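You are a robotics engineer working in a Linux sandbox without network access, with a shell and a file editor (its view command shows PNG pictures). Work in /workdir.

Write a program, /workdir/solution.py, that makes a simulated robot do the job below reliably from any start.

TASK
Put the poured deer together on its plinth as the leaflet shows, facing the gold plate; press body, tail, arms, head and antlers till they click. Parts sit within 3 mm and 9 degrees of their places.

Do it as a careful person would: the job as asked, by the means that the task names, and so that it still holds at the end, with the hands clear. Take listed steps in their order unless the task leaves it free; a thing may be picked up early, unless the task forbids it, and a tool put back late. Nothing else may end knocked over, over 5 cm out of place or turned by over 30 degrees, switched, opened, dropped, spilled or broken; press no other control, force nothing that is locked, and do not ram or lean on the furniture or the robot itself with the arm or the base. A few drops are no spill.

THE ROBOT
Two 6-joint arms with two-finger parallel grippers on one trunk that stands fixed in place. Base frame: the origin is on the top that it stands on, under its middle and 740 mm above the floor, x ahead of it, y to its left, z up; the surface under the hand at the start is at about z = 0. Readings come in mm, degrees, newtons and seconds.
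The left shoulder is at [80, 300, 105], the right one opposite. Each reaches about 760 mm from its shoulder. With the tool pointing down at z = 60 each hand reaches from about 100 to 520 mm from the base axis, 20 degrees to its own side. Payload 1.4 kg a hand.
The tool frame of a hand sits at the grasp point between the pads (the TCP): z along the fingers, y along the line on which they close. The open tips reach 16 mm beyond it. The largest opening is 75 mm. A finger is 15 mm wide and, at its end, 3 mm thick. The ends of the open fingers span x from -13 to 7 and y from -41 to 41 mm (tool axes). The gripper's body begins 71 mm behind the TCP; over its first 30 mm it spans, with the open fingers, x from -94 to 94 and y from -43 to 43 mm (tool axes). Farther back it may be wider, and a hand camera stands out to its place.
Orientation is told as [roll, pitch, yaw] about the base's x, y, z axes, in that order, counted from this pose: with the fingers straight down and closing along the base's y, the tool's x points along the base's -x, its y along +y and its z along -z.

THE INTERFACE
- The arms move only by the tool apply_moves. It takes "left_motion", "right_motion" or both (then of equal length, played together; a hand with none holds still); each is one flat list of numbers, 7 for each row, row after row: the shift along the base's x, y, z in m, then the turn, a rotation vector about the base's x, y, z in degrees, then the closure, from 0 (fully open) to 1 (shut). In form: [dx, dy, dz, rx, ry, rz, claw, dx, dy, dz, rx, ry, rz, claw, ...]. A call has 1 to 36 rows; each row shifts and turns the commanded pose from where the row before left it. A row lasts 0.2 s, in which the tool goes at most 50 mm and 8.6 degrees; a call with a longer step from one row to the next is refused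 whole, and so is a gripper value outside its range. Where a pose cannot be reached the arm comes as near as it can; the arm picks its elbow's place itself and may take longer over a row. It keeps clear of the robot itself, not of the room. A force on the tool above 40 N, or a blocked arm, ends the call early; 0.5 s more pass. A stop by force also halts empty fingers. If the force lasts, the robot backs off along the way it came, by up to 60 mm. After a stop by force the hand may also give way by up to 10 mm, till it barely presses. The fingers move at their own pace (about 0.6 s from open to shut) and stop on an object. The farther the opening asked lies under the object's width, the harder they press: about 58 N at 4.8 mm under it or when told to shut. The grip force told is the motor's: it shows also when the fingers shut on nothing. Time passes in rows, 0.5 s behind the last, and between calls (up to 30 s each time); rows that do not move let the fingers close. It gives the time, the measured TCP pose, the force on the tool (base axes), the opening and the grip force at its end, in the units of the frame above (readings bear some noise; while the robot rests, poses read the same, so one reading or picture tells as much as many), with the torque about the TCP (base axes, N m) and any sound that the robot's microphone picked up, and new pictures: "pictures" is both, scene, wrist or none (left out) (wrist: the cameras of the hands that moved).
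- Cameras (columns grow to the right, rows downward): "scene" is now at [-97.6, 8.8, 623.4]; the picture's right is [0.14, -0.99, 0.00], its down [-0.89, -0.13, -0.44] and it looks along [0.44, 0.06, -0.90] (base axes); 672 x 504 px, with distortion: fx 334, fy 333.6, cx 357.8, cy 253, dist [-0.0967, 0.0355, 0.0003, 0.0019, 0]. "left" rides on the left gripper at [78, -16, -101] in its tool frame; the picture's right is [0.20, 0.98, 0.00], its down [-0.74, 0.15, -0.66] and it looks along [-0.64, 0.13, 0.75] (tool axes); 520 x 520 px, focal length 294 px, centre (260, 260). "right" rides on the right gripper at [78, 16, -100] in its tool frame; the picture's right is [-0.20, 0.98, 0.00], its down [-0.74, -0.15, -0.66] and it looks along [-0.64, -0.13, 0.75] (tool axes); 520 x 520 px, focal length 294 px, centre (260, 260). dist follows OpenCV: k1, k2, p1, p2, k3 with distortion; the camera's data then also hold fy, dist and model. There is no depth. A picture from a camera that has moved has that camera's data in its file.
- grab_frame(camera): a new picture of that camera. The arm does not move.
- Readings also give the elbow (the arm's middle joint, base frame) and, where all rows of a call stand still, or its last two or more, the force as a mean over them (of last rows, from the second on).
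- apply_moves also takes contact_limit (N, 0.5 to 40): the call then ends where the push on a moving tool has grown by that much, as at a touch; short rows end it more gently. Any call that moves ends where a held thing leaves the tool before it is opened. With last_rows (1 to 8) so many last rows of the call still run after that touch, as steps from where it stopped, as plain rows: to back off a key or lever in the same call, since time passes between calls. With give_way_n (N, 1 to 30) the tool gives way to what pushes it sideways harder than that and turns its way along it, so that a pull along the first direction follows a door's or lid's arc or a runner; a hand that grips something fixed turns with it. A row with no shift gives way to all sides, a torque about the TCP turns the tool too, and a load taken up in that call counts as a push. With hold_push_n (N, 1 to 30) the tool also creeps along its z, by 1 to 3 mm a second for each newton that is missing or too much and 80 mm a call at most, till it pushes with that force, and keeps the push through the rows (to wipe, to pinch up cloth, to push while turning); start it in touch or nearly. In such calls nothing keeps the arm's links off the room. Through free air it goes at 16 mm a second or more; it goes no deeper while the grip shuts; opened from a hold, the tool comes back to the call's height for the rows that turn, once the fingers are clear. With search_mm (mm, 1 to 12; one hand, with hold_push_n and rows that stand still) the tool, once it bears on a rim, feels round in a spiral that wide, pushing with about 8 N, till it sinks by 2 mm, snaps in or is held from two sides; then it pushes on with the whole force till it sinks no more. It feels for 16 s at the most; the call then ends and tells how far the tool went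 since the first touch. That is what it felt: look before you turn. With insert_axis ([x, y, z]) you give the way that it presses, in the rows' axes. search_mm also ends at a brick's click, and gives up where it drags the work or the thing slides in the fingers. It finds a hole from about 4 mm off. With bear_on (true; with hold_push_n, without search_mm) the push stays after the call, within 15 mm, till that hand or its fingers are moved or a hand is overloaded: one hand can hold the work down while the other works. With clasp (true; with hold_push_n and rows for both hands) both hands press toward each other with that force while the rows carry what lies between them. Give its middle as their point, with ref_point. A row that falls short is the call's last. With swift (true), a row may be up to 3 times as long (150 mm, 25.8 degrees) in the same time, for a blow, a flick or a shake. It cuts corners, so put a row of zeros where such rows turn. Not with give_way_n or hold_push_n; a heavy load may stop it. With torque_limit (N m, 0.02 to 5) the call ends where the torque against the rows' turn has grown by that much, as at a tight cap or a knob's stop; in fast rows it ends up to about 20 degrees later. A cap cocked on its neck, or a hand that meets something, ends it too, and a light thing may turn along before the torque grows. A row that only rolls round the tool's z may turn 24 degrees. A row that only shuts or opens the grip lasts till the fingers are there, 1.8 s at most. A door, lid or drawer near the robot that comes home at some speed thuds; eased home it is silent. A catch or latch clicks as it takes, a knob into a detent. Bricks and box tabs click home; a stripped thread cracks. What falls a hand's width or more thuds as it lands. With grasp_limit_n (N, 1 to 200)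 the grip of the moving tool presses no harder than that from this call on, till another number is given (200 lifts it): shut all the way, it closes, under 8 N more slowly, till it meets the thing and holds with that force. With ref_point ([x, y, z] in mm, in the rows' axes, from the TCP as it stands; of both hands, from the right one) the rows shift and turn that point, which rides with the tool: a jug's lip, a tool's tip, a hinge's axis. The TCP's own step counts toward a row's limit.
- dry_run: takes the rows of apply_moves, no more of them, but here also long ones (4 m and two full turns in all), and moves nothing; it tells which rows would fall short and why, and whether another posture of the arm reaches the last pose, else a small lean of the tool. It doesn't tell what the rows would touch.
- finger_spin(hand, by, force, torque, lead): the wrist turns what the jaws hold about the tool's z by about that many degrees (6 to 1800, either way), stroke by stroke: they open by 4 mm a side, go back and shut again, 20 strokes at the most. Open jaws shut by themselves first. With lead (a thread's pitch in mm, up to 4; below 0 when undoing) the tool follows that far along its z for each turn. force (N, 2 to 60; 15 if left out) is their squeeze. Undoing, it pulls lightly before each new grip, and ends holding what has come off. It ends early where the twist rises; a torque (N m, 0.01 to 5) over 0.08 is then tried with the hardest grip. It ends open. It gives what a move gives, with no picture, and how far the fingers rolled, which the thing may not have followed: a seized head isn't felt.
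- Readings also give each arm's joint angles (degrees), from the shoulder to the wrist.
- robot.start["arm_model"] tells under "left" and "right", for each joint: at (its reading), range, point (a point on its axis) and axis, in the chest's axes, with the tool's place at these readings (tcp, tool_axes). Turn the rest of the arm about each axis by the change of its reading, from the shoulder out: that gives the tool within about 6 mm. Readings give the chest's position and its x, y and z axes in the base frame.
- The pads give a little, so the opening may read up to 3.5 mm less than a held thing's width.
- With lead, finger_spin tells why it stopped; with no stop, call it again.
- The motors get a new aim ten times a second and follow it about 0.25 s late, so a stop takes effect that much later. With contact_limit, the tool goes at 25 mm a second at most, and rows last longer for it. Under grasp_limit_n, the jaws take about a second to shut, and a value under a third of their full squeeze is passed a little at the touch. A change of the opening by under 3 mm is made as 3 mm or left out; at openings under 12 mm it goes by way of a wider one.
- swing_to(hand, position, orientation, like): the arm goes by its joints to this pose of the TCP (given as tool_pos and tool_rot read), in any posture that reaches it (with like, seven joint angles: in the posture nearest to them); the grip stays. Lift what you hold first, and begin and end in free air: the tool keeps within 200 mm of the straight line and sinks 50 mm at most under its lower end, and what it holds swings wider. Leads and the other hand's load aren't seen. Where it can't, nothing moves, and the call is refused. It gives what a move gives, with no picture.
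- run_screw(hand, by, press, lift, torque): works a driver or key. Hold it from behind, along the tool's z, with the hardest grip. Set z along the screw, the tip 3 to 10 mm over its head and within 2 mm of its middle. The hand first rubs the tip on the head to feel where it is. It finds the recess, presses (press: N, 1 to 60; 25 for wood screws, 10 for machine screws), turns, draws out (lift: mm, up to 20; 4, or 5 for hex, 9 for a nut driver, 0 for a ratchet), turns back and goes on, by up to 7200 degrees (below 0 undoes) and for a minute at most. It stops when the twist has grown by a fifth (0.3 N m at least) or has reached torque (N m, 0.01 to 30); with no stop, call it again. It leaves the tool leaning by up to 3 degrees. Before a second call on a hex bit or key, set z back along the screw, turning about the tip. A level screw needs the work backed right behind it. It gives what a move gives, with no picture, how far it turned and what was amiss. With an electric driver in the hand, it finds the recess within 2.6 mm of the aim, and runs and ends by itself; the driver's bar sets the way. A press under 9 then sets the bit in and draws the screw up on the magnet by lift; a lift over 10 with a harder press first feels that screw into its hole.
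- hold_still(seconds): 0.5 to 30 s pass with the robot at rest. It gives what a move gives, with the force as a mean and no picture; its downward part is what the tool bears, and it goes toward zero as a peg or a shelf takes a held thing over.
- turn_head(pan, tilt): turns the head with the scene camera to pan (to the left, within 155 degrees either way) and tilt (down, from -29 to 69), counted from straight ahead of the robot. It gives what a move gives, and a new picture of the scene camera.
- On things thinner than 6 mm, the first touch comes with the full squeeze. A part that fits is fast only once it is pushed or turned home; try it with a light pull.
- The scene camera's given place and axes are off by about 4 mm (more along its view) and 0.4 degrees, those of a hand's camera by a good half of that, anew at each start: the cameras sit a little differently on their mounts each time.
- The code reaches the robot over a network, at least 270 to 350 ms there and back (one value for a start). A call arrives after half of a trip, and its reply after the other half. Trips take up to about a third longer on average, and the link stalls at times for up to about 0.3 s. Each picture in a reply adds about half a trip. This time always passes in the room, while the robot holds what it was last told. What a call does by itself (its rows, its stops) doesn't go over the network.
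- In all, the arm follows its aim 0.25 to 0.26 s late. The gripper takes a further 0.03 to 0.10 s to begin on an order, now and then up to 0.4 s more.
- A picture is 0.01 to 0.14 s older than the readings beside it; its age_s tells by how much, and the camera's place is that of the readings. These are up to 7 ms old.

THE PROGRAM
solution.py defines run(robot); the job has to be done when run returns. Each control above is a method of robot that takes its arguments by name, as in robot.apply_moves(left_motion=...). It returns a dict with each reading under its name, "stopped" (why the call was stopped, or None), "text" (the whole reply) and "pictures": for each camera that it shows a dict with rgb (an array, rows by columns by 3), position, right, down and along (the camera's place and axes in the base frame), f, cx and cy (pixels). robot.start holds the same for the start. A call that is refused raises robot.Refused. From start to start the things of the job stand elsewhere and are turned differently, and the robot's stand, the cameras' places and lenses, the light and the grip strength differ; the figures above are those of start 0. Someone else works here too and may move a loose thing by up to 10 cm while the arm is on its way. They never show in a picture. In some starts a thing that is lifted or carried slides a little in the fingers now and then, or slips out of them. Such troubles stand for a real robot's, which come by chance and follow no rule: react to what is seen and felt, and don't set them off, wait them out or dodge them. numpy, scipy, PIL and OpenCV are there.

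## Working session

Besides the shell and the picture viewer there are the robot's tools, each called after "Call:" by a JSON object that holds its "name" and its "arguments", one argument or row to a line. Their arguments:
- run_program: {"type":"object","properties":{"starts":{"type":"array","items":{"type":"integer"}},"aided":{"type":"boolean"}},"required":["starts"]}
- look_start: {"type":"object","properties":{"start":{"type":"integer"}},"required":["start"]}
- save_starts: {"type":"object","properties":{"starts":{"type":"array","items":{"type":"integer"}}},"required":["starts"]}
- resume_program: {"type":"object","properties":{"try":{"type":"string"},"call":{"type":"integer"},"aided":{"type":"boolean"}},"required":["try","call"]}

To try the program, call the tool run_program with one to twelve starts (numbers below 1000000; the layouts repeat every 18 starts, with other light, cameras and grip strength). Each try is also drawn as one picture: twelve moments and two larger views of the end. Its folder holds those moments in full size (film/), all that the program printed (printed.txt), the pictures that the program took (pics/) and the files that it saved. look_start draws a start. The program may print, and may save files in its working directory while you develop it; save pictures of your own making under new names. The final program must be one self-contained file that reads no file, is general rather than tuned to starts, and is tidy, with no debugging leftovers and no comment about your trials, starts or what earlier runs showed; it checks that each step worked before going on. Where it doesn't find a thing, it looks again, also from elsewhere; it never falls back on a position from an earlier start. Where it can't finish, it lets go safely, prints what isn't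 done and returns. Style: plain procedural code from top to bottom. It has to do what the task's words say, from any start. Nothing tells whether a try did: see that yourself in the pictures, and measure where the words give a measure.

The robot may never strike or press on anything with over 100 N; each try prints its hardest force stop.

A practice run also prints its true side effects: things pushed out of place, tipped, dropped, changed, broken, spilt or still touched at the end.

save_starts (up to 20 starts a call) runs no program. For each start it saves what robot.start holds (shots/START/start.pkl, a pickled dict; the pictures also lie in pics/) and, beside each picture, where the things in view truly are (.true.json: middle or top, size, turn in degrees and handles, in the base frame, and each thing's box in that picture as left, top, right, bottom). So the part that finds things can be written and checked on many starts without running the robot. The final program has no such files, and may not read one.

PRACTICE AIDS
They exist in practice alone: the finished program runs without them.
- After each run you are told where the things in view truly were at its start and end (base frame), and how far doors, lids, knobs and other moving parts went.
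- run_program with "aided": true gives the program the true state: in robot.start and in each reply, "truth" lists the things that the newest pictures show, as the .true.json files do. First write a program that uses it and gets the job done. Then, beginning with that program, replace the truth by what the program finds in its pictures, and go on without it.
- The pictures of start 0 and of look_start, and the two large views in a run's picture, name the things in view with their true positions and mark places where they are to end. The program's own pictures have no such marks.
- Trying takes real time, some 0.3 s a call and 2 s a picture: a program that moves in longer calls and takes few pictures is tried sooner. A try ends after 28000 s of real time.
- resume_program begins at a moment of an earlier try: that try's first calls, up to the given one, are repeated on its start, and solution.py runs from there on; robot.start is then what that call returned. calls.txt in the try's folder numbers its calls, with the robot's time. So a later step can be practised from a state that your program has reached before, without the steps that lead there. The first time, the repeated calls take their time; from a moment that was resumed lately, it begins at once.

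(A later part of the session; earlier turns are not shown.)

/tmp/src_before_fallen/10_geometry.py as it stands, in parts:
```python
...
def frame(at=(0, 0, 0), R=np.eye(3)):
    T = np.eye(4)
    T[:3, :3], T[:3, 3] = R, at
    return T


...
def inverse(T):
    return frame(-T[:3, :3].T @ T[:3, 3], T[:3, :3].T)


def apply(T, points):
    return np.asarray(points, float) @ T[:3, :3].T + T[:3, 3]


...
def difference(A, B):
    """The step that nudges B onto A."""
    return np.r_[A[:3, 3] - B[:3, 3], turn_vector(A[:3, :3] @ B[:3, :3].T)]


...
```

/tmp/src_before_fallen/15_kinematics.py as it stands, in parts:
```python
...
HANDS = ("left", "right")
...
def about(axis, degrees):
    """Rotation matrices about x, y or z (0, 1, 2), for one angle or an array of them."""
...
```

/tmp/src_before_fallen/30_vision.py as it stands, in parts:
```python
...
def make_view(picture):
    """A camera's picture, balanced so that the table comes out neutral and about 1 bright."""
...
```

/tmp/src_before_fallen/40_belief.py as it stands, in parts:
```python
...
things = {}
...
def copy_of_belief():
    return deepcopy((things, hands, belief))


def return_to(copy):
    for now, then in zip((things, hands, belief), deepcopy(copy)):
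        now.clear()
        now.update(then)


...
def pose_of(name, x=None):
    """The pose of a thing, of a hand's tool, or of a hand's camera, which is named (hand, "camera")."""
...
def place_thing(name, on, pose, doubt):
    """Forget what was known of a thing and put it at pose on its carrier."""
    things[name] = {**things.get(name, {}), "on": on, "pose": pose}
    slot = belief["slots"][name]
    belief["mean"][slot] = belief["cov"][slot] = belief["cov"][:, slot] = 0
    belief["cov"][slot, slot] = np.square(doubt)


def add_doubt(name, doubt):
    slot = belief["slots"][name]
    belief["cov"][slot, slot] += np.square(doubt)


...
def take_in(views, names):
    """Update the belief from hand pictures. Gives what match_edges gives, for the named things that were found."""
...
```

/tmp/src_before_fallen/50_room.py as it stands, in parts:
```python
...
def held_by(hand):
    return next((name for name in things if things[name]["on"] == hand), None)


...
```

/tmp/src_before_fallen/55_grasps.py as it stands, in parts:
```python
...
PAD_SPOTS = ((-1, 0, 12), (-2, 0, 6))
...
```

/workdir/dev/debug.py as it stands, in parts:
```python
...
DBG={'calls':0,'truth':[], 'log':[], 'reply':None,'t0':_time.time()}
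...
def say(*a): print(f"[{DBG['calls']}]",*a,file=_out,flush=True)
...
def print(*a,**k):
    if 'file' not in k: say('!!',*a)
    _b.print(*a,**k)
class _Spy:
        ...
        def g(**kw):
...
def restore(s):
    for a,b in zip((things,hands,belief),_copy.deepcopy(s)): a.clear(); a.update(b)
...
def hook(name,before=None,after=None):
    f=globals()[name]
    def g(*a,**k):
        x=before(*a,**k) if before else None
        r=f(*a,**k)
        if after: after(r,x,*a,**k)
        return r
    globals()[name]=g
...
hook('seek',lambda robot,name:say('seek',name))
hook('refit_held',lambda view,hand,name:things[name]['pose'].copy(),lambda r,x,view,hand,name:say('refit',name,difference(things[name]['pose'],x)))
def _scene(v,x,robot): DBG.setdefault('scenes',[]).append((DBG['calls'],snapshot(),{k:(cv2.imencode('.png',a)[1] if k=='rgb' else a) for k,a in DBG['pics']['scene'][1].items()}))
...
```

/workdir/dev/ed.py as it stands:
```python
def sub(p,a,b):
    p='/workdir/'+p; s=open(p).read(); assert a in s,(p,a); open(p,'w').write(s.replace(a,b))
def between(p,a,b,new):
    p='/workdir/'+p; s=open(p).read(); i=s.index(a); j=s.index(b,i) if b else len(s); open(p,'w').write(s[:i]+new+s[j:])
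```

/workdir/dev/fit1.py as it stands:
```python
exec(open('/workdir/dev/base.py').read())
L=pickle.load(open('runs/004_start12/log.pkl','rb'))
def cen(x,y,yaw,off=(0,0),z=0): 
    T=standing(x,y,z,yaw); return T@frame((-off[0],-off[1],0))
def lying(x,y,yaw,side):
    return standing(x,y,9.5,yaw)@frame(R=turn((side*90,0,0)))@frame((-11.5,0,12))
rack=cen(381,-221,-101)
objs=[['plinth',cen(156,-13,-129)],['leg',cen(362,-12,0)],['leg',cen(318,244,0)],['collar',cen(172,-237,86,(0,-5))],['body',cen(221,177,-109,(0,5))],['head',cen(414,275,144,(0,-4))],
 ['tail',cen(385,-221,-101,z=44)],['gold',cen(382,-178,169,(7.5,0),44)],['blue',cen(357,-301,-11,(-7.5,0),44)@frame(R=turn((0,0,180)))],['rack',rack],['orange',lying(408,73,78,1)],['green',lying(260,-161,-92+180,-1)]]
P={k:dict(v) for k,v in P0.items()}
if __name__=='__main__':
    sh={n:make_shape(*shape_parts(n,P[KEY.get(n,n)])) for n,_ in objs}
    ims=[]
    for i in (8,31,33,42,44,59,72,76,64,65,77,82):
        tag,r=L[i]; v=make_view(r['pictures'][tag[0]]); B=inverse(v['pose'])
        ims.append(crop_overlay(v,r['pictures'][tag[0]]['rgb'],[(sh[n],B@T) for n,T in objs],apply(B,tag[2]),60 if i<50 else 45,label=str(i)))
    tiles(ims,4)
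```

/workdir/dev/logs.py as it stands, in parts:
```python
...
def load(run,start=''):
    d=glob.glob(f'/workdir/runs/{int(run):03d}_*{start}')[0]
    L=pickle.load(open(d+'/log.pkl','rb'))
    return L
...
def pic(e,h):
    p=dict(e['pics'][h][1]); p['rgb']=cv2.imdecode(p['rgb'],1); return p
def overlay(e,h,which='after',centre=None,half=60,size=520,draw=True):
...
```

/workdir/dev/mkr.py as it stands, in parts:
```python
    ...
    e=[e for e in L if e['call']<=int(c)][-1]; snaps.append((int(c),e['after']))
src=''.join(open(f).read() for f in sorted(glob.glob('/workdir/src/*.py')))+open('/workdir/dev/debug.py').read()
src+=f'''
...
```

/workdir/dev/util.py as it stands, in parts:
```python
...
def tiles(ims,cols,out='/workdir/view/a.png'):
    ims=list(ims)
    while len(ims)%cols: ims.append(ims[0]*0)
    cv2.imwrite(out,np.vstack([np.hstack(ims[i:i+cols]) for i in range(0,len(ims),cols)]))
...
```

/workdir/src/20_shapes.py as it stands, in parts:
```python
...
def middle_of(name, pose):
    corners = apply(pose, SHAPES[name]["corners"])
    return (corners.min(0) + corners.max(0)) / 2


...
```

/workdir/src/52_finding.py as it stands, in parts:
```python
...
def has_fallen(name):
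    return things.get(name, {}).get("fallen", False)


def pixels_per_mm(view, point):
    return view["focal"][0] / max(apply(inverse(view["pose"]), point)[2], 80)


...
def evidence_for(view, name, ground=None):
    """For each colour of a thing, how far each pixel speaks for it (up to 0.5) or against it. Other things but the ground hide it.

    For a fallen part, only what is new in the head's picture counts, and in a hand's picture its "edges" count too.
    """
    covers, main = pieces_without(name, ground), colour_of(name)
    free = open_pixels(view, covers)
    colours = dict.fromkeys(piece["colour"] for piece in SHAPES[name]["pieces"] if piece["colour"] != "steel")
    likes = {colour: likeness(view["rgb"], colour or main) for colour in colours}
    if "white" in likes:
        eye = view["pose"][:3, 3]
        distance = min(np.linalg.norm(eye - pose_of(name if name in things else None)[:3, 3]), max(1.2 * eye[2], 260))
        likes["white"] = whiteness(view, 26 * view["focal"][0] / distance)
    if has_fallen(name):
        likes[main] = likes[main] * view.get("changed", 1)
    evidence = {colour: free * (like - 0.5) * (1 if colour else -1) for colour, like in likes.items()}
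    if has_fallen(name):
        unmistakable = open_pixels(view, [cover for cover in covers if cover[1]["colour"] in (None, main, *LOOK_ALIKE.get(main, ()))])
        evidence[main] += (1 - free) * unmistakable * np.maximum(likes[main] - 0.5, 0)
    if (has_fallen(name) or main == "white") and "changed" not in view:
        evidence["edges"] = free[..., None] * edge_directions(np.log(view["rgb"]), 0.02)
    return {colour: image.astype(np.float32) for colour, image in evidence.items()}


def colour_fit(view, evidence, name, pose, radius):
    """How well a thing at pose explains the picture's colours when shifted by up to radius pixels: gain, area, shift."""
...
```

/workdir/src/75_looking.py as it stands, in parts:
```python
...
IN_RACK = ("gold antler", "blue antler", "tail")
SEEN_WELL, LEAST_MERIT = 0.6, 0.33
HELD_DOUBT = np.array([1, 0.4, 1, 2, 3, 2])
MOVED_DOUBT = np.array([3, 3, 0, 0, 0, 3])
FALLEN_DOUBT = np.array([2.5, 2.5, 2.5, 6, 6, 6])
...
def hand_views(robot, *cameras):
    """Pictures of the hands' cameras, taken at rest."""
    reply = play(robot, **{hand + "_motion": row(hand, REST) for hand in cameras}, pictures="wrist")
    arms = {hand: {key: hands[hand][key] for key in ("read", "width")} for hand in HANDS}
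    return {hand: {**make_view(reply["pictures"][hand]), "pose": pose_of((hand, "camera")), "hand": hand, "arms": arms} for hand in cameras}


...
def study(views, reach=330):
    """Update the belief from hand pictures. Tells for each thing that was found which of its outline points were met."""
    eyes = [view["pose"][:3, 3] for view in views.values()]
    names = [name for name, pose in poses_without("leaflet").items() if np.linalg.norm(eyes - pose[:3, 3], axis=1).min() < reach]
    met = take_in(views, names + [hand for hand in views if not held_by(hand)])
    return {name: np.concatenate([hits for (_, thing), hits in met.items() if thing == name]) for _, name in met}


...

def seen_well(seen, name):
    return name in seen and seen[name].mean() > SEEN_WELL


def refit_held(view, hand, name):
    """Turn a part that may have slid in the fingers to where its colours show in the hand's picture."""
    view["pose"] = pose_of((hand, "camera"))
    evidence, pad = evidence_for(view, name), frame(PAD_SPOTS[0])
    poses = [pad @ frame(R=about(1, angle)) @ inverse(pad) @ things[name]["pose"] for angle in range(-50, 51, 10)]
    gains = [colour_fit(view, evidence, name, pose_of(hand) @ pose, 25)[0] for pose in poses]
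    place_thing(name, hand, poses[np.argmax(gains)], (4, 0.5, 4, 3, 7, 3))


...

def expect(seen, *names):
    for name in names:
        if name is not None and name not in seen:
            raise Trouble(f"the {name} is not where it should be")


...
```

```bash
cd /workdir && cat dev/logs.py dev/show.py dev/base.py dev/p.sh dev/ed.py; ls runs | tail -40; grep -n "orange arm" runs/028_start16/out.txt | head -40
```

```text
exec(open('/workdir/dev/base.py').read())
import copy
def load(run,start=''):
    d=glob.glob(f'/workdir/runs/{int(run):03d}_*{start}')[0]
    L=pickle.load(open(d+'/log.pkl','rb'))
    return L
def restore(s):
    for a,b in zip((things,hands,belief),copy.deepcopy(s)): a.clear(); a.update(b)
def pic(e,h):
    p=dict(e['pics'][h][1]); p['rgb']=cv2.imdecode(p['rgb'],1); return p
def overlay(e,h,which='after',centre=None,half=60,size=520,draw=True):
    restore(e[which]); p=pic(e,h); v=make_view(p)
    im=p['rgb'][:,:,::-1].copy(); x0=y0=0; sc=size/520
    if centre is not None:
        c=apply(inverse(pose_of((h,'camera'))),centre); uv=project(v,c); r=int(min(260,half*v['focal'][0]/c[2]))
        x0,y0=np.clip(np.round(uv).astype(int),-100,620)-r; sc=size/(2*r)
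        im=cv2.copyMakeBorder(im,400,400,400,400,0)[y0+400:y0+400+2*r,x0+400:x0+400+2*r]
    im=cv2.resize(im,(size,size),interpolation=cv2.INTER_CUBIC)
    if draw:
        for n,l in seen_outlines(h,v,[n for n in things if n!='leaflet']+list(HANDS)).items():
            for q in l['pixel']: cv2.circle(im,tuple(np.round((q-[x0,y0]+0.5)*sc-0.5).astype(int).tolist()),1 if sc>1.5 else 0,(0,255,255) if n in e['met'] else (0,0,255),-1)
    im=im[::-1,::-1].copy(); cv2.putText(im,f"{e['call']} {h}",(5,15),0,0.5,(255,255,0),1)
    return im
# usage: show.py run start thing half call[:hand]...
exec(open('/workdir/dev/logs.py').read())
L=load(sys.argv[1],'start'+sys.argv[2]); name=sys.argv[3].replace('_',' '); half=float(sys.argv[4]); ims=[]
for a in sys.argv[5:]:
    raw=a.endswith('r'); before=a.endswith('b'); c=int(a.rstrip('rb')); e=[e for e in L if e['call']==c][-1]
    for h in e['pics']:
        restore(e['after']); centre=None if name=='-' else middle_of(name,pose_of(name))
        ims.append(overlay(e,h,'before' if before else 'after',centre,half,400 if len(sys.argv)>7 else 520,not raw))
tiles(ims,min(len(ims),3 if len(ims)!=4 else 2))
import pickle,sys,json,time,glob,os
for f in sorted(glob.glob('/workdir/src/*.py')): exec(compile(open(f).read(),f,'exec'))
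exec(open('/workdir/dev/util.py').read())
np.set_printoptions(precision=2, suppress=True, linewidth=180)
#!/bin/bash
# p.sh run start from to [all]
f=$(printf "/workdir/runs/%03d_start%s/out.txt" $1 $2)
awk -v a=$3 -v b=$4 '{c=$1; gsub(/[\[\]]/,"",c); if(c+0>=a && c+0<=b) print}' $f | if [ -z "$5" ]; then grep -v "  again\|  lean"; else cat; fi | cut -c1-180; echo
def sub(p,a,b):
    p='/workdir/'+p; s=open(p).read(); assert a in s,(p,a); open(p,'w').write(s.replace(a,b))
def between(p,a,b,new):
    p='/workdir/'+p; s=open(p).read(); i=s.index(a); j=s.index(b,i) if b else len(s); open(p,'w').write(s[:i]+new+s[j:])
012_start0
012_start4
013_start0
013_start4
014_start0
014_start4
015_start0
015_start4
015_start5
015_start7
016_start0
016_start18
017_start0
017_start18
018_start18
019_start18
020_start18
021_start18
022_start0
022_start4
022_start5
022_start7
023_start7
024_start5
025_start7
026_start0
026_start1
026_start10
026_start4
026_start5
026_start7
027_start1
027_start2
027_start3
028_start12
028_start13
028_start16
028_start6
028_start8
028_start9
15:[20] seek orange arm
298:[499] plan orange arm left to right 9.3 pad [ 21.   3. -18.] tilt 7  1s
302:[512] grip orange arm [ 0.4 -0.2 -0.3  0.1 -0.  -0.1] 17.5 14.8
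304:[514] plan orange arm left to right 7.8 pad [ 22.   1. -18.] tilt 7  1s
305:[515] DROP orange arm from [277.  214.7  63.9] up [-0.   0.9 -0.4]
306:[517] !! orange arm: the orange arm has slipped out of the left hand
307:[521] seek orange arm
308:[527]   again orange arm [0.94, 0.94, 0.96] up [-0.93, 0.02, -0.36] moved [ 0.3 -0.6 -1.   1.  -2.3 -1.8]
309:[527]   again orange arm [0.7, 0.35, 0.35] up [-0.56, 0.04, -0.83] moved [-0.6  1.   0.2  0.2 -2.2 -0.8]
310:[527]   again orange arm [0.59, 0.35, 0.35] up [-0.51, -0.23, -0.83] moved [ -1.    0.5   1.    3.2 -14.7  -3. ]
311:[527]   again orange arm [0.65, 0.35, 0.35] up [-0.53, 0.18, -0.83] moved [  0.8   1.    0.8 -11.3  12.    4.8]
312:[527] FALLEN orange arm True [297.8 156.2  13. ] up [-0.93, 0.02, -0.36] tilt 110 low -2.1 None truth [([300.0, 157.0, 15.0], 110, -62.0)] 11s
314:[529] seek orange arm
315:[535]   again orange arm [0.97, 0.95, 0.99] up [-0.93, -0.01, -0.36] moved [-0.2  0.1 -0.2 -1.   0.4  0.2]
316:[535]   again orange arm [0.35, 0.51, 0.35] up [-0.33, -0.17, -0.93] moved [ 0.6 -0.4 -0.7  8.2 16.6 -5. ]
317:[535]   again orange arm [0.51, 0.35, 0.45] up [-0.4, 0.3, -0.87] moved [ 2.6 -0.7 -0.8  1.2  8.6 10.6]
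318:[535] FALLEN orange arm True [297.7 156.3  13.3] up [-0.93, -0.01, -0.36] tilt 110 low -1.8 None truth [([300.0, 157.0, 15.0], 110, -62.0)] 10s
319:[535] plan orange arm left to right 11.0 pad [3. 0. 5.] tilt 10  1s
323:[545] grip orange arm [ 0.2  0.2 -1.   0.1  0.2  0. ] 19.6 18.9
325:[547] plan orange arm left to right 11.0 pad [ 4. -0.  6.] tilt 10  1s
328:[561] grip orange arm [-0.4  0.2  0.9  0.1 -0.1 -0. ] 18.6 17.8
330:[564] plan orange arm right to body 3.9 pad [ 19.  -1. -12.] tilt 89 52 0s
430:[686] !! orange arm: the orange arm does not go in
433:[695] plan orange arm right to body 9.6 pad [ 16.  -1. -12.] tilt 45 60 1s
500:[796] !! orange arm: the orange arm does not go in
503:[805] plan orange arm right to left 21.6 pad [ 13.  -1. -12.] tilt 45  47s
505:[807] !! orange arm: the orange arm has slipped out of the right hand
506:[811] seek orange arm
507:[817]   again orange arm [0.96, 0.91, 0.95] up [0.14, 0.98, 0.17] moved [-0.  -0.5 -2.  -4.4 -4.4  1.5]
508:[817]   again orange arm [0.35, 0.67, 0.52] up [-0.48, 0.82, -0.29] moved [ -0.6   1.6  -2.9 -23.8  -9.6   2.5]
509:[817]   again orange arm [0.8, 0.45, 0.35] up [0.76, 0.33, 0.55] moved [-0.4  1.2 -2.7 22.2 -4.2  2.4]
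510:[817] FALLEN orange arm True [ 394.3 -449.5   12.1] up [0.14, 0.98, 0.17] tilt 80 low 2.2 None truth [([400.0, -444.0, 9.0], 80, -39.0)] 7s
512:[820] seek orange arm
513:[827]   again orange arm [0.96, 0.99, 0.94] up [0.16, 0.97, 0.18] moved [ 0.3  0.3  0.3  8.3  3.  -0.4]
514:[827]   again orange arm [0.91, 0.95, 0.97] up [0.13, 0.98, 0.15] moved [  0.    0.6  -4.3 -21.7 -10.4   0.9]
515:[827]   again orange arm [0.35, 0.55, 0.62] up [-0.65, 0.64, -0.42] moved [-0.1  2.1 -0.9 -9.4  0.1 -2.1]
516:[827] FALLEN orange arm True [ 394.6 -449.    10.8] up [0.16, 0.97, 0.18] tilt 79 low 0.9 None truth [([400.0, -444.0, 9.0], 80, -39.0)] 7s
517:[827] plan orange arm right to left 10.0 pad [ 23.   3. -17.] tilt 8  4s
521:[835] grip orange arm [ 0.1  0.3 -0.3 -0.  -0.1 -0.3] 17.5 14.1
523:[837] plan orange arm right to left 8.7 pad [ 22.   2. -17.] tilt 7  3s
```

```bash
cd /workdir && export OMP_NUM_THREADS=1 OPENBLAS_NUM_THREADS=1 && cp -r src /tmp/src_ctx2 && python - <<'E'
exec(open('dev/ed.py').read())
between('src/75_looking.py','def refit_held','def expect','''def slid_poses(views, hand, name):
    """Poses into which a held part could have swung between the pads: the three that explain the pictures best."""
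    pad = frame(PAD_SPOTS[0])
    poses = [pad @ frame(R=about(1, angle)) @ inverse(pad) @ things[name]["pose"] for angle in range(-70, 71, 10)]
    gains = np.zeros(len(poses))
    for seer, view in views.items():
        view["pose"] = pose_of((seer, "camera"))
        evidence, scale = evidence_for(view, name), pixels_per_mm(view, pose_of(hand)[:3, 3])
        gains += [max(colour_fit(view, evidence, name, pose_of(hand) @ pose, int(8 * scale))[0], 0) / scale ** 2 for pose in poses]
    return [poses[i] for i in np.argsort(-gains)[:3]]


def study_with_loads(views):
    """Study pictures; a held part that fits them badly is also tried as if it had slid in the fingers."""
    loads = {hand: held_by(hand) for hand in views if held_by(hand)}
    for name in loads.values():
        add_doubt(name, 0.2 * HELD_DOUBT)
    before = copy_of_belief()
    seen = study(views)
    for hand, name in loads.items():
        if share_of(seen, name) < SEEN_CLEARLY:
            trials = [(max(share_of(seen, name) + 0.1, SEEN_CLEARLY) * (name in seen), seen, copy_of_belief())]
            for pose in slid_poses(views, hand, name):
                return_to(before)
                place_thing(name, hand, pose, SLID_DOUBT)
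                seen = study(views)
                trials.append((share_of(seen, name), seen, copy_of_belief()))
            _, seen, after = max(trials, key=lambda trial: trial[0])
            return_to(after)
    return seen


def look(robot, *cameras):
    """Take pictures with the hands' cameras and study them."""
    return study_with_loads(hand_views(robot, *cameras))


''')
sub('src/75_looking.py','''def seen_well(seen, name):
    return name in seen and seen[name].mean() > SEEN_WELL
''','''def share_of(seen, name):
    return np.mean(seen.get(name, 0))


def seen_well(seen, name):
    return share_of(seen, name) > SEEN_WELL
''')
sub('src/75_looking.py','SEEN_WELL, LEAST_MERIT = 0.6, 0.33','SEEN_WELL, SEEN_CLEARLY, LEAST_MERIT = 0.6, 0.8, 0.33')
sub('src/75_looking.py','MOVED_DOUBT = ','SLID_DOUBT = np.array([4, 0.5, 4, 3, 7, 3])\nMOVED_DOUBT = ')
sub('src/52_finding.py','''    if (has_fallen(name) or main == "white") and "changed" not in view:''','''    if (has_fallen(name) or main == "white" or name in map(held_by, HANDS)) and "changed" not in view:''')
sub('src/52_finding.py','''For a fallen part, only what is new in the head's picture counts, and in a hand's picture its "edges" count too.''','''For a fallen part, only what is new in the head's picture counts. In a hand's picture, "edges" count too for parts that are hard to fit.''')
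sub('dev/debug.py',"hook('refit_held',lambda view,hand,name:things[name]['pose'].copy(),lambda r,x,view,hand,name:say('refit',name,difference(things[name]['pose'],x)))",
"""def _slid(r,x,views):
    for n,T in x.items():
        d=difference(things[n]['pose'],T)
        if DBG.pop('slid',None) or np.linalg.norm(d)>6: say('held',n,'%.2f'%share_of(r,n),'moved',d)
hook('study_with_loads',lambda views:{held_by(h):things[held_by(h)]['pose'].copy() for h in views if held_by(h)},_slid)
hook('slid_poses',lambda *a:DBG.update(slid=True))""")
E
cat > dev/tslid.py <<'E'
exec(open('/workdir/dev/logs.py').read())
L=load(sys.argv[1],'start'+sys.argv[2]); a,b=int(sys.argv[3]),int(sys.argv[4]); n0=0
for e in L:
    if not a<=e['call']<=b or e.get('fallen'): continue
    restore(e['before']); loads=[held_by(h) for h in e['pics'] if held_by(h)]
    if not loads: continue
    n=loads[0]; n0+=1
    old=np.mean(e['met'].get(n,0))
    if old>=0.8: continue
    views={h:make_view(pic(e,h)) for h in e['pics']}; T=things[n]['pose'].copy(); t0=time.time()
    seen=study_with_loads(views)
    print(e['call'],n,list(views),'old %.2f new %.2f'%(old,share_of(seen,n)),difference(things[n]['pose'],T).round(1),'%.0fs'%(time.time()-t0),flush=True)
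print(n0,'looks with load')
E
python dev/tslid.py 28 16 555 620
```

```text
555 orange arm ['left', 'right'] old 0.57 new 0.62 [ 0.5 -0.1 -0.2  0.   2.2 -1.3] 7s
564 orange arm ['left', 'right'] old 0.50 new 0.49 [ 1.2 -0.4 -2.1 -0.4  3.1 -2.1] 9s
567 orange arm ['right'] old 0.60 new 0.57 [ 0.6 -0.1  0.1  0.9  2.1  0.2] 2s
569 orange arm ['right'] old 0.71 new 0.74 [ 0.3 -0.1 -0.1  0.6  0.5 -0.1] 4s
572 orange arm ['left', 'right'] old 0.70 new 0.65 [ 1.1  0.1 -1.1  0.7  1.8  0.1] 11s
574 orange arm ['left', 'right'] old 0.73 new 0.70 [ 0.2 -0.1 -0.1  0.6  0.7  0.2] 9s
587 orange arm ['left', 'right'] old 0.69 new 0.70 [ 0.2 -0.1 -0.1  0.8  0.4  0. ] 9s
589 orange arm ['left', 'right'] old 0.74 new 0.74 [ 0.1 -0.1 -0.   0.6  0.3  0.1] 5s
591 orange arm ['left', 'right'] old 0.77 new 0.76 [ 0.  -0.  -0.1  0.4  0.1  0.1] 5s
601 orange arm ['left', 'right'] old 0.74 new 0.76 [-0.1 -0.1  0.2  0.4  0.  -0.1] 9s
607 orange arm ['left', 'right'] old 0.75 new 0.74 [ 0.  -0.  -0.1  0.5  0.  -0. ] 7s
11 looks with load
```

```bash
cd /workdir && export OMP_NUM_THREADS=1 OPENBLAS_NUM_THREADS=1 && dev/p.sh 28 16 535 600 | head -50; python dev/show.py 28 16 orange_arm 45 547 555 564 574
```

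```text
[535] FALLEN orange arm True [297.7 156.3  13.3] up [-0.93, -0.01, -0.36] tilt 110 low -1.8 None truth [([300.0, 157.0, 15.0], 110, -62.0)] 10s
[535] plan orange arm left to right 11.0 pad [3. 0. 5.] tilt 10  1s
[538] look l left:96 plin:98 grar:92 orar:98 body:95 sele:94
[540] look l left:90 plin:95 grar:92 orar:95 sele:100
[543] look l left:76 grar:91 plin:88 orar:94
[545] grip orange arm [ 0.2  0.2 -1.   0.1  0.2  0. ] 19.6 18.9
[547] look l grar:92 plin:91 orar:98
[547] plan orange arm left to right 11.0 pad [ 4. -0.  6.] tilt 10  1s
[551] look lr right:65 body:90 coll:100 orar:59
[555] look lr right:65 body:91 coll:100 orar:57
[561] grip orange arm [-0.4  0.2  0.9  0.1 -0.1 -0. ] 18.6 17.8
[564] look lr left:96 body:96 orar:50 coll:100 plin:100
[564] plan orange arm right to body 3.9 pad [ 19.  -1. -12.] tilt 89 52 0s
[567] look r body:91 orar:60 plin:100 tail:81 sele:93
[569] look r plin:96 body:93 orar:71 sele:84 tail:75 file:100
[572] look lr left:95 body:87 orar:70 plin:91 file:100 tail:88 sele:92
[574] look lr left:95 body:87 orar:73 plin:92 tail:78 file:97 sele:89
[574] above [ 0.3 -0.  11.6 -0.4 -0.3 -0.4]
[575]   ~ stopped in row 10 (right hand): touch
[575] down [-1.2  1.4 10.7  0.7  0.   0.3] F [-0.1, -0.5, 0.8]
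[579] above [ 0.   0.  11.2  0.   0.   0. ]
[580]   ~ stopped in row 12 (right hand): touch
[580] down [ 1.   4.1 11.   2.  -0.9  0.6] F [0.2, -0.7, -0.6]
[587] look lr left:89 body:86 orar:69 plin:91 tail:87 file:100 sele:95
[589] look lr left:89 body:87 orar:74 plin:91 tail:89 file:95 sele:89
[591] look lr left:89 body:86 orar:77 plin:90 tail:87 file:100 sele:97
[591] above [ 0.3 -0.  13.4  0.1 -0.1 -0.3]
[592]   ~ stopped in row 13 (right hand): touch
[592] down [ 2.1  2.9 10.9  1.7 -1.2  0.4] F [0.0, -0.8, -0.3]
[596] above [ 0.   0.  10.3  0.   0.   0. ]
[597]   ~ stopped in row 7 (right hand): touch
[597] down [-0.2  0.8  9.8  0.6 -0.1  0.4] F [0.1, -0.1, 0.3]
```

View /workdir/view/a.png

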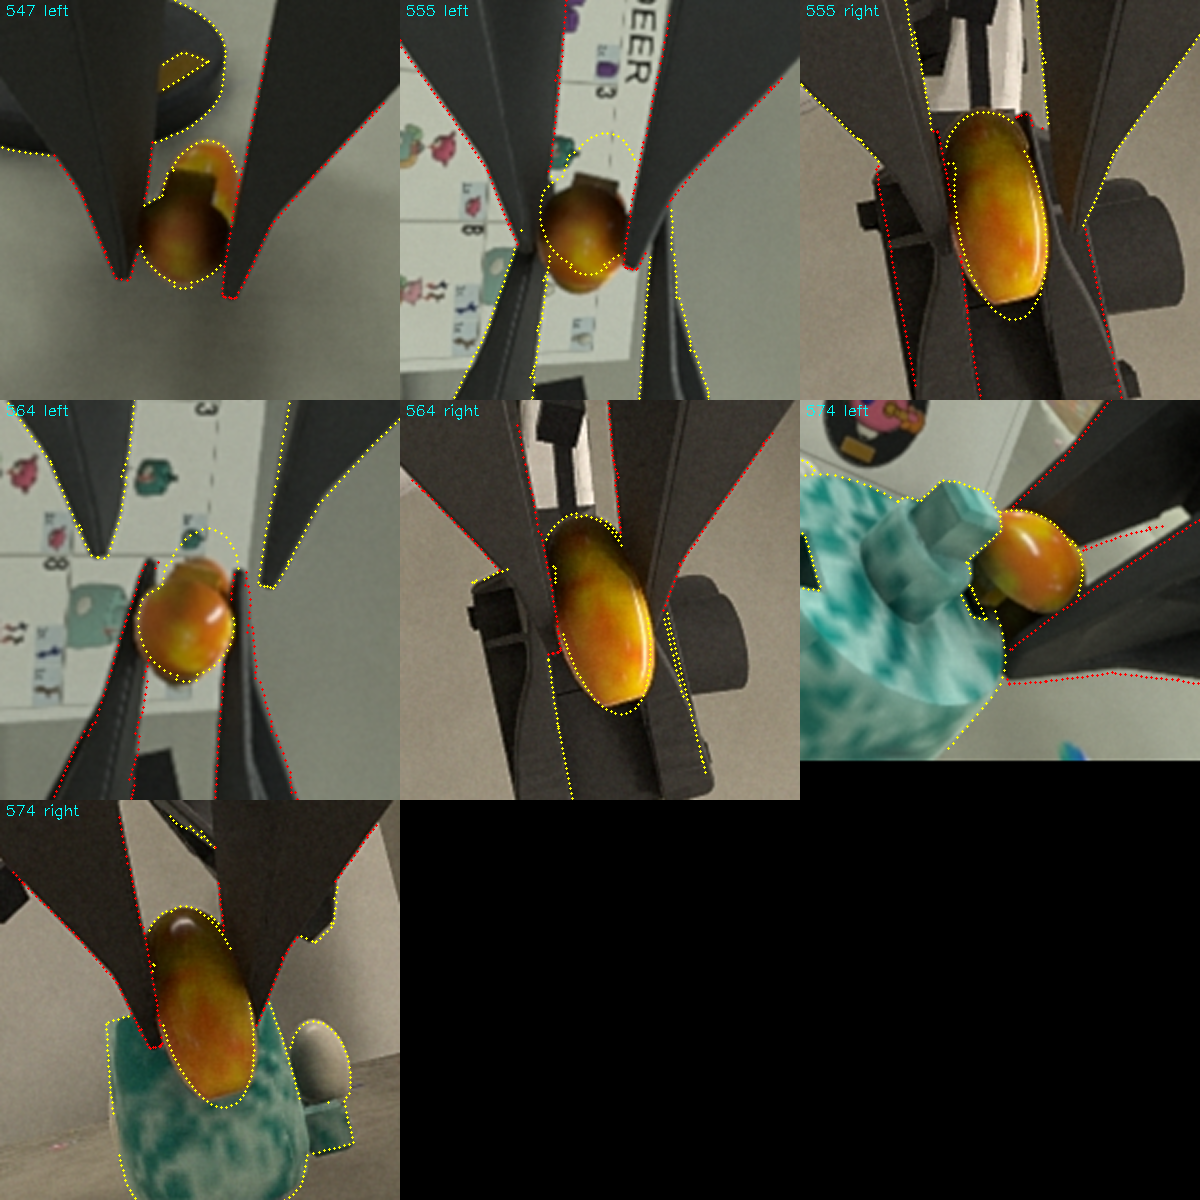

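```bash
cd /workdir && export OMP_NUM_THREADS=1 OPENBLAS_NUM_THREADS=1 && cat > /tmp/t.py <<'E'
exec(open('/workdir/dev/logs.py').read())
L=load(28,'start16'); ims=[]
for c in (551,):
    e=[e for e in L if e['call']==c][-1]
    restore(e['before']); name='orange arm'; hand=things[name]['on']
    views={h:make_view(pic(e,h)) for h in e['pics']}; T=things[name]['pose'].copy()
    before=copy_of_belief(); seen=study(views); after=copy_of_belief(); pad=frame(PAD_SPOTS[0])
    print('pad in part',apply(inverse(T),PAD_SPOTS[0]))
    for a in range(-60,61,10):
        return_to(after); pose=pad@frame(R=about(1,a))@inverse(pad)@things[name]['pose']; g=[]
        for seer,view in views.items():
            view['pose']=pose_of((seer,'camera')); ev=evidence_for(view,name); sc=pixels_per_mm(view,pose_of(hand)[:3,3])
            r=colour_fit(view,ev,name,pose_of(hand)@pose,int(8*sc)); g.append((round(r[0]/sc**2),r[2]))
        return_to(before); place_thing(name,hand,pose,SLID_DOUBT); met=take_in(views,[name,'right'])
        print(a,g,{k:round(v.mean(),2) for k,v in met.items()},difference(things[name]['pose'],T).round(1))
E
python /tmp/t.py
```

```text
pad in part [ 7.08 -0.07  6.19]
-60 [(6, array([-17,  13])), (1, array([-5,  7]))] {('left', 'right'): np.float64(0.58), ('right', 'right'): np.float64(0.77), ('right', 'orange arm'): np.float64(0.75)} [  9.9  -0.5   2.4   0.4 -55.1   2.2]
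-50 [(7, array([-10, -18])), (1, array([-5,  7]))] {('left', 'right'): np.float64(0.59), ('right', 'right'): np.float64(0.77), ('right', 'orange arm'): np.float64(0.75)} [ 10.2  -0.6   0.7   0.8 -53.3   2.3]
-40 [(6, array([-17,  11])), (1, array([-4, 12]))] {('left', 'right'): np.float64(0.59), ('right', 'right'): np.float64(0.77), ('right', 'orange arm'): np.float64(0.71)} [ 10.7  -0.7  -2.2   1.2 -48.8   2.8]
-30 [(6, array([-10, -17])), (1, array([-4, 12]))] {('left', 'right'): np.float64(0.59), ('right', 'right'): np.float64(0.77), ('right', 'orange arm'): np.float64(0.59)} [  8.9  -0.5  -6.5  -2.2 -10.2   3.1]
-20 [(6, array([-17,   9])), (1, array([-4, 12]))] {('left', 'right'): np.float64(0.58), ('left', 'orange arm'): np.float64(0.58), ('right', 'right'): np.float64(0.77), ('right', 'orange arm'): np.float64(0.79)} [ 4.2 -0.7  2.6 -1.9 12.9 -0.2]
-10 [(6, array([-16,   7])), (1, array([-4, 12]))] {('left', 'right'): np.float64(0.59), ('left', 'orange arm'): np.float64(0.57), ('right', 'right'): np.float64(0.77), ('right', 'orange arm'): np.float64(0.81)} [ 3.4 -0.6  3.5 -2.2 16.3  0.1]
0 [(5, array([-17,   9])), (1, array([-4, 11]))] {('left', 'right'): np.float64(0.59), ('left', 'orange arm'): np.float64(0.63), ('right', 'right'): np.float64(0.77), ('right', 'orange arm'): np.float64(0.81)} [ 2.5 -0.5  4.3 -2.3 18.1  0. ]
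10 [(7, array([-15,   5])), (1, array([-4, 11]))] {('left', 'right'): np.float64(0.59), ('left', 'orange arm'): np.float64(0.66), ('right', 'right'): np.float64(0.77), ('right', 'orange arm'): np.float64(0.77)} [ 2.2 -0.5  4.6 -2.5 19.  -0. ]
20 [(6, array([-17,  12])), (1, array([-4,  9]))] {('left', 'right'): np.float64(0.59), ('left', 'orange arm'): np.float64(0.66), ('right', 'right'): np.float64(0.77), ('right', 'orange arm'): np.float64(0.77)} [ 1.9 -0.5  4.7 -2.4 20.  -0. ]
30 [(5, array([-18,  18])), (1, array([-4,  6]))] {('left', 'right'): np.float64(0.59), ('left', 'orange arm'): np.float64(0.62), ('right', 'right'): np.float64(0.77), ('right', 'orange arm'): np.float64(0.77)} [ 1.7 -0.6  5.1 -2.4 20.7 -0.2]
40 [(5, array([-10,  -6])), (1, array([ 1, 11]))] {('left', 'right'): np.float64(0.59), ('right', 'right'): np.float64(0.77), ('right', 'orange arm'): np.float64(0.73)} [-0.9 -0.4  3.8 -0.4 34.7 -3.8]
50 [(6, array([-11,  -2])), (1, array([ 2, 10]))] {('left', 'right'): np.float64(0.58), ('right', 'right'): np.float64(0.77), ('right', 'orange arm'): np.float64(0.67)} [-3.2 -0.4  3.2 -0.5 47.2 -4.4]
60 [(8, array([-13,   2])), (1, array([2, 8]))] {('left', 'right'): np.float64(0.57), ('right', 'right'): np.float64(0.77), ('right', 'orange arm'): np.float64(0.55)} [-5.3 -0.3  3.3 -0.8 58.6 -2.8]
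```

```bash
cd /workdir && export OMP_NUM_THREADS=1 OPENBLAS_NUM_THREADS=1 && cat > /tmp/t.py <<'E'
exec(open('/workdir/dev/logs.py').read())
L=load(28,'start16'); ims=[]
for c in (551,):
    e=[e for e in L if e['call']==c][-1]
    restore(e['before']); name='orange arm'; hand=things[name]['on']
    views={h:make_view(pic(e,h)) for h in e['pics']}; T=things[name]['pose'].copy()
    before=copy_of_belief(); seen=study(views); after=copy_of_belief(); pad=frame(PAD_SPOTS[0])
    for a in (20,):
        return_to(after); pose=pad@frame(R=about(1,a))@inverse(pad)@things[name]['pose']; g=[]
        return_to(before); place_thing(name,hand,pose,SLID_DOUBT); met=take_in(views,[name,'right'])
        e2={**e,'after':copy_of_belief()}
        for h in views:
            ims.append(overlay(e2,h,'after',middle_of(name,pose_of(name)),35,500,True))
            ims.append(overlay(e2,h,'after',middle_of(name,pose_of(name)),35,500,False))
tiles(ims,2)
E
python /tmp/t.py
```

```text
(no output)
```

View /workdir/view/a.png

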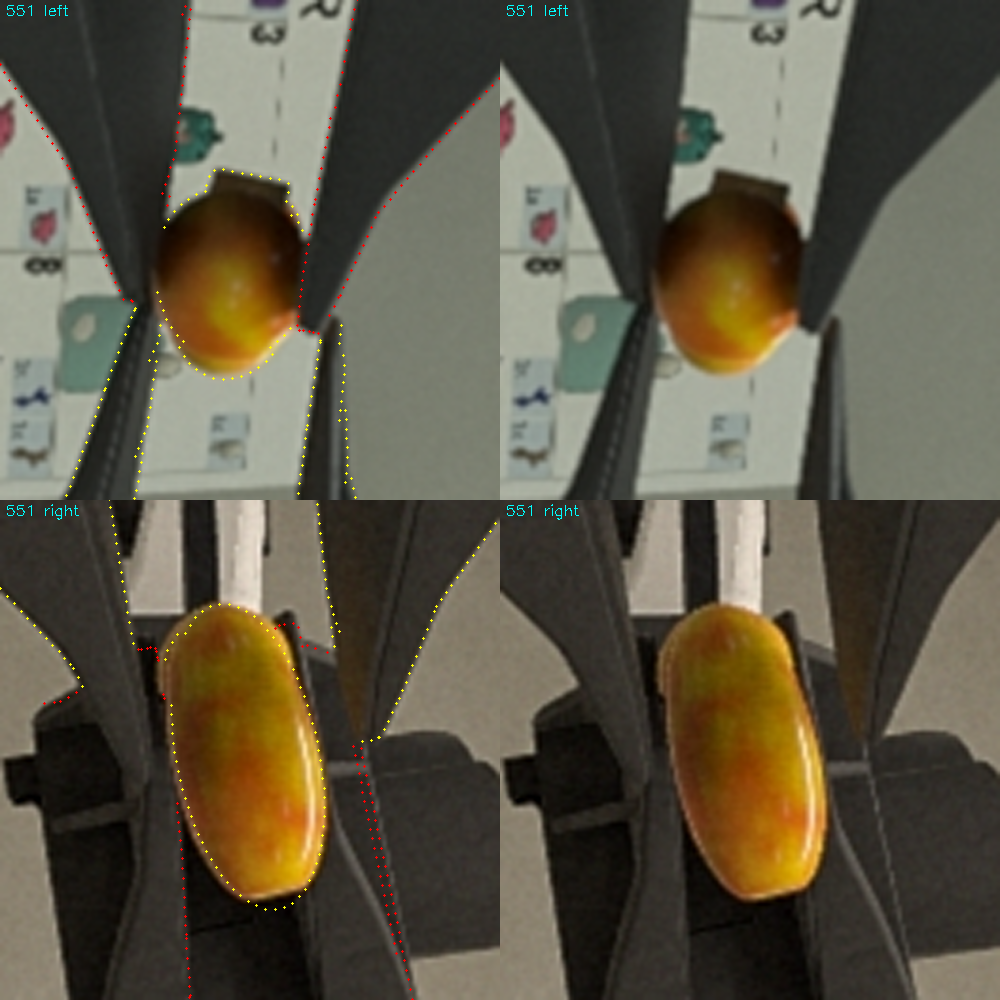

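```bash
cd /workdir && cat dev/fit2.py dev/util.py; ls -t dev | head -20; ls -t /tmp/*.py | head
```

```text
__name__='x'; exec(open('/workdir/dev/fit1.py').read()); exec(open('/workdir/dev/ba.py').read())
masks={}
for h in ('left','right'):
    st=np.array([r['pictures'][h]['rgb'].max(2) for t,r in L[1:] if t[0]==h]); m=(np.percentile(st,75,axis=0)<125).astype(np.uint8)
    masks[h]=cv2.dilate(m,np.ones((9,9),np.uint8))
views=[]
for i,(tag,r) in enumerate(L):
    if i==0 or i>86: continue
    v=make_view(r['pictures'][tag[0]]); v.update(pose0=v['pose'].copy(),mask=masks[tag[0]],i=i,h=tag[0],q=r[tag[0]+'_joint angles'],tag=tag); views.append(v)
sig=lambda n:np.array([.4,.4,.02,.02,.02,.5]) if n not in('green','orange','tail','gold','blue') else np.array([2,2,2,8,8,8]) if n in ('green','orange') else np.array([1,1,.2,2 if n=='tail' else .3,2 if n=='tail' else .3,.5])
objs=[[n,T,T.copy(),sig(n)] for n,T in objs]
sh={n:make_shape(*shape_parts(n,P[KEY.get(n,n)])) for n,*_ in objs}
for v in views:
    B=inverse(v['pose']); j=np.argmin([np.linalg.norm(o[1][:2,3]-v['tag'][2][:2])+(50 if o[0]=='rack' else 0) for o in objs])
    js=[j] if j not in (6,7,8) else [6,7,8,9]
    q=coarse(v,[(sh[objs[j][0]],B@objs[j][1]) for j in js]); print(v['i'],round(q,2),end='; ')
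print()
fixed={('plinth','R'),('plinth','top'),('leg','h'),('body','top'),('head','h'),('collar','h'),('rack','a'),('rack','ph'),('arm','dz')}
for reach,fs in ((12,()),(8,()),(6,P),(4,P),(3,P),(2,P)):
    sd=ba(views,objs,P,reach,fs,fixed=fixed,iters=4)
for k in P: print(k,{q:round(float(x),2) for q,x in P[k].items()})
for o in objs: print(o[0],difference(o[1],o[2]))
pickle.dump((P,objs,[{k:x for k,x in v.items() if k not in('rgb','mask')} for v in views]),open('dev/fit2.pkl','wb'))
sh={n:make_shape(*shape_parts(n,P[KEY.get(n,n)])) for n,*_ in objs}
ims=[]
for v in views:
    if v['i'] in (8,31,33,42,44,59,72,76,64,65,77,82):
        B=inverse(v['pose']); ims.append(crop_overlay(v,L[v['i']][1]['pictures'][v['h']]['rgb'],[(sh[o[0]],B@o[1]) for o in objs],apply(B,v['tag'][2]),55 if v['i']<50 else 33,label=str(v['i'])))
tiles(ims,4)
np.set_printoptions(precision=2, suppress=True, linewidth=180)
def tiles(ims,cols,out='/workdir/view/a.png'):
    ims=list(ims)
    while len(ims)%cols: ims.append(ims[0]*0)
    cv2.imwrite(out,np.vstack([np.hstack(ims[i:i+cols]) for i in range(0,len(ims),cols)]))
def crop_overlay(view,rgb,things,centre_cam,half_mm,size=390,label='',gamma=1):
    uv=project(view,np.array(centre_cam)); half=int(min(250,half_mm*view['focal'][0]/centre_cam[2]))
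    x,y=np.clip(np.round(uv).astype(int),-100,700); sc=size/(2*half)
    if gamma!=1: rgb=(255*(rgb/255.)**gamma).astype(np.uint8)
    im=cv2.copyMakeBorder(rgb[:,:,::-1],400,400,400,400,0)[y-half+400:y+half+400,x-half+400:x+half+400]
    im=cv2.resize(im,(size,size),interpolation=cv2.INTER_CUBIC)
    l=outlines(view,things,2) if things else None
    if l is not None:
        for p in l['pixel']: cv2.circle(im,tuple(np.round((p-[x-half,y-half]+0.5)*sc-0.5).astype(int).tolist()),1 if sc>1.5 else 0,(0,255,255),-1)
    if view['dist'] is None: im=im[::-1,::-1].copy()
    cv2.putText(im,label,(5,15),0,0.5,(255,255,0),1)
    return im
def truth_poses(T):
    """poses of upright things from a truth list"""
    out={}
    def cen(t,off=(0,0),z=0,dyaw=0): return standing(*t['centre'][:2],z,t['yaw']+dyaw)@frame((-off[0],-off[1],0))
    rack=[t for t in T if 'rack' in t['name']]
    for t in T:
        n=t['name']
        if 'plinth' in n: out['plinth']=cen(t)
        elif 'leg' in n: out['leg2' if 'leg1' in out else 'leg1']=cen(t)
        elif 'collar' in n: out['collar']=cen(t,(0,-4.7))
        elif 'body' in n: out['body']=cen(t,(0,5))
        elif 'head' in n: out['head']=cen(t,(0,-4.3))
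        elif 'rack' in n: out['rack']=cen(t)
    return out
def start_truth(s):
    th=[]
    for c in ['scene','left','right']:
        for x in json.load(open(f'/workdir/shots/{s}/pics/000_{c}.true.json'))['things']:
            if not any(x['centre']==y['centre'] for y in th): th.append(x)
    return th
ARM_REST={'orange arm':(np.array([[0.2,0.15,0.97,416.41],[0.96,0.16,-0.22,59.48],[-0.18,0.98,-0.11,11.46],[0,0,0,1]]),standing(408,73,0,78)),
 'green arm':(np.array([[0.05,0.05,-1,247.67],[0.99,-0.1,0.05,-172.5],[-0.1,-0.99,-0.05,10.42],[0,0,0,1]]),standing(260,-161,0,-92))}
def truth_all(T):
    P=truth_poses(T); out={k:(None,v) for k,v in P.items() if not k.startswith('leg')}
    for a,b in (('leg1','first leg'),('leg2','second leg')):
        if a in P: out[b]=(None,P[a])
    for t in T:
        if 'leaflet' in t['name']: out['leaflet']=(None,standing(*t['centre'][:2],0,t['yaw']))
        if t['name']=='deer arm':
            n='orange arm' if t['tilt']==97 else 'green arm'; A,B=ARM_REST[n]; A=frame(A[:3,3],Rotation.from_matrix(A[:3,:3]).as_matrix())
            out[n]=(None,standing(*t['centre'][:2],0,t['yaw'])@inverse(B)@A)
    out['tail']=('rack',standing(0,0,44)); out['gold antler']=('rack',standing(-42,0,44,-90)); out['blue antler']=('rack',standing(84,0,44,-90))
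    return out
tslid.py
debug.py
p.sh
bench.py
drop.py
tfall.py
sim.py
e12.py
stats.py
r2.py
r1.py
mkr.py
hist.py
full.py
t15.py
e11.py
t14.py
t13.py
e10.py
why.py
/tmp/t.py
/tmp/a.py
/tmp/b.py
/tmp/t9.py
/tmp/t8.py
/tmp/t7.py
/tmp/t6.py
/tmp/t5.py
/tmp/t4.py
/tmp/t3.py
```

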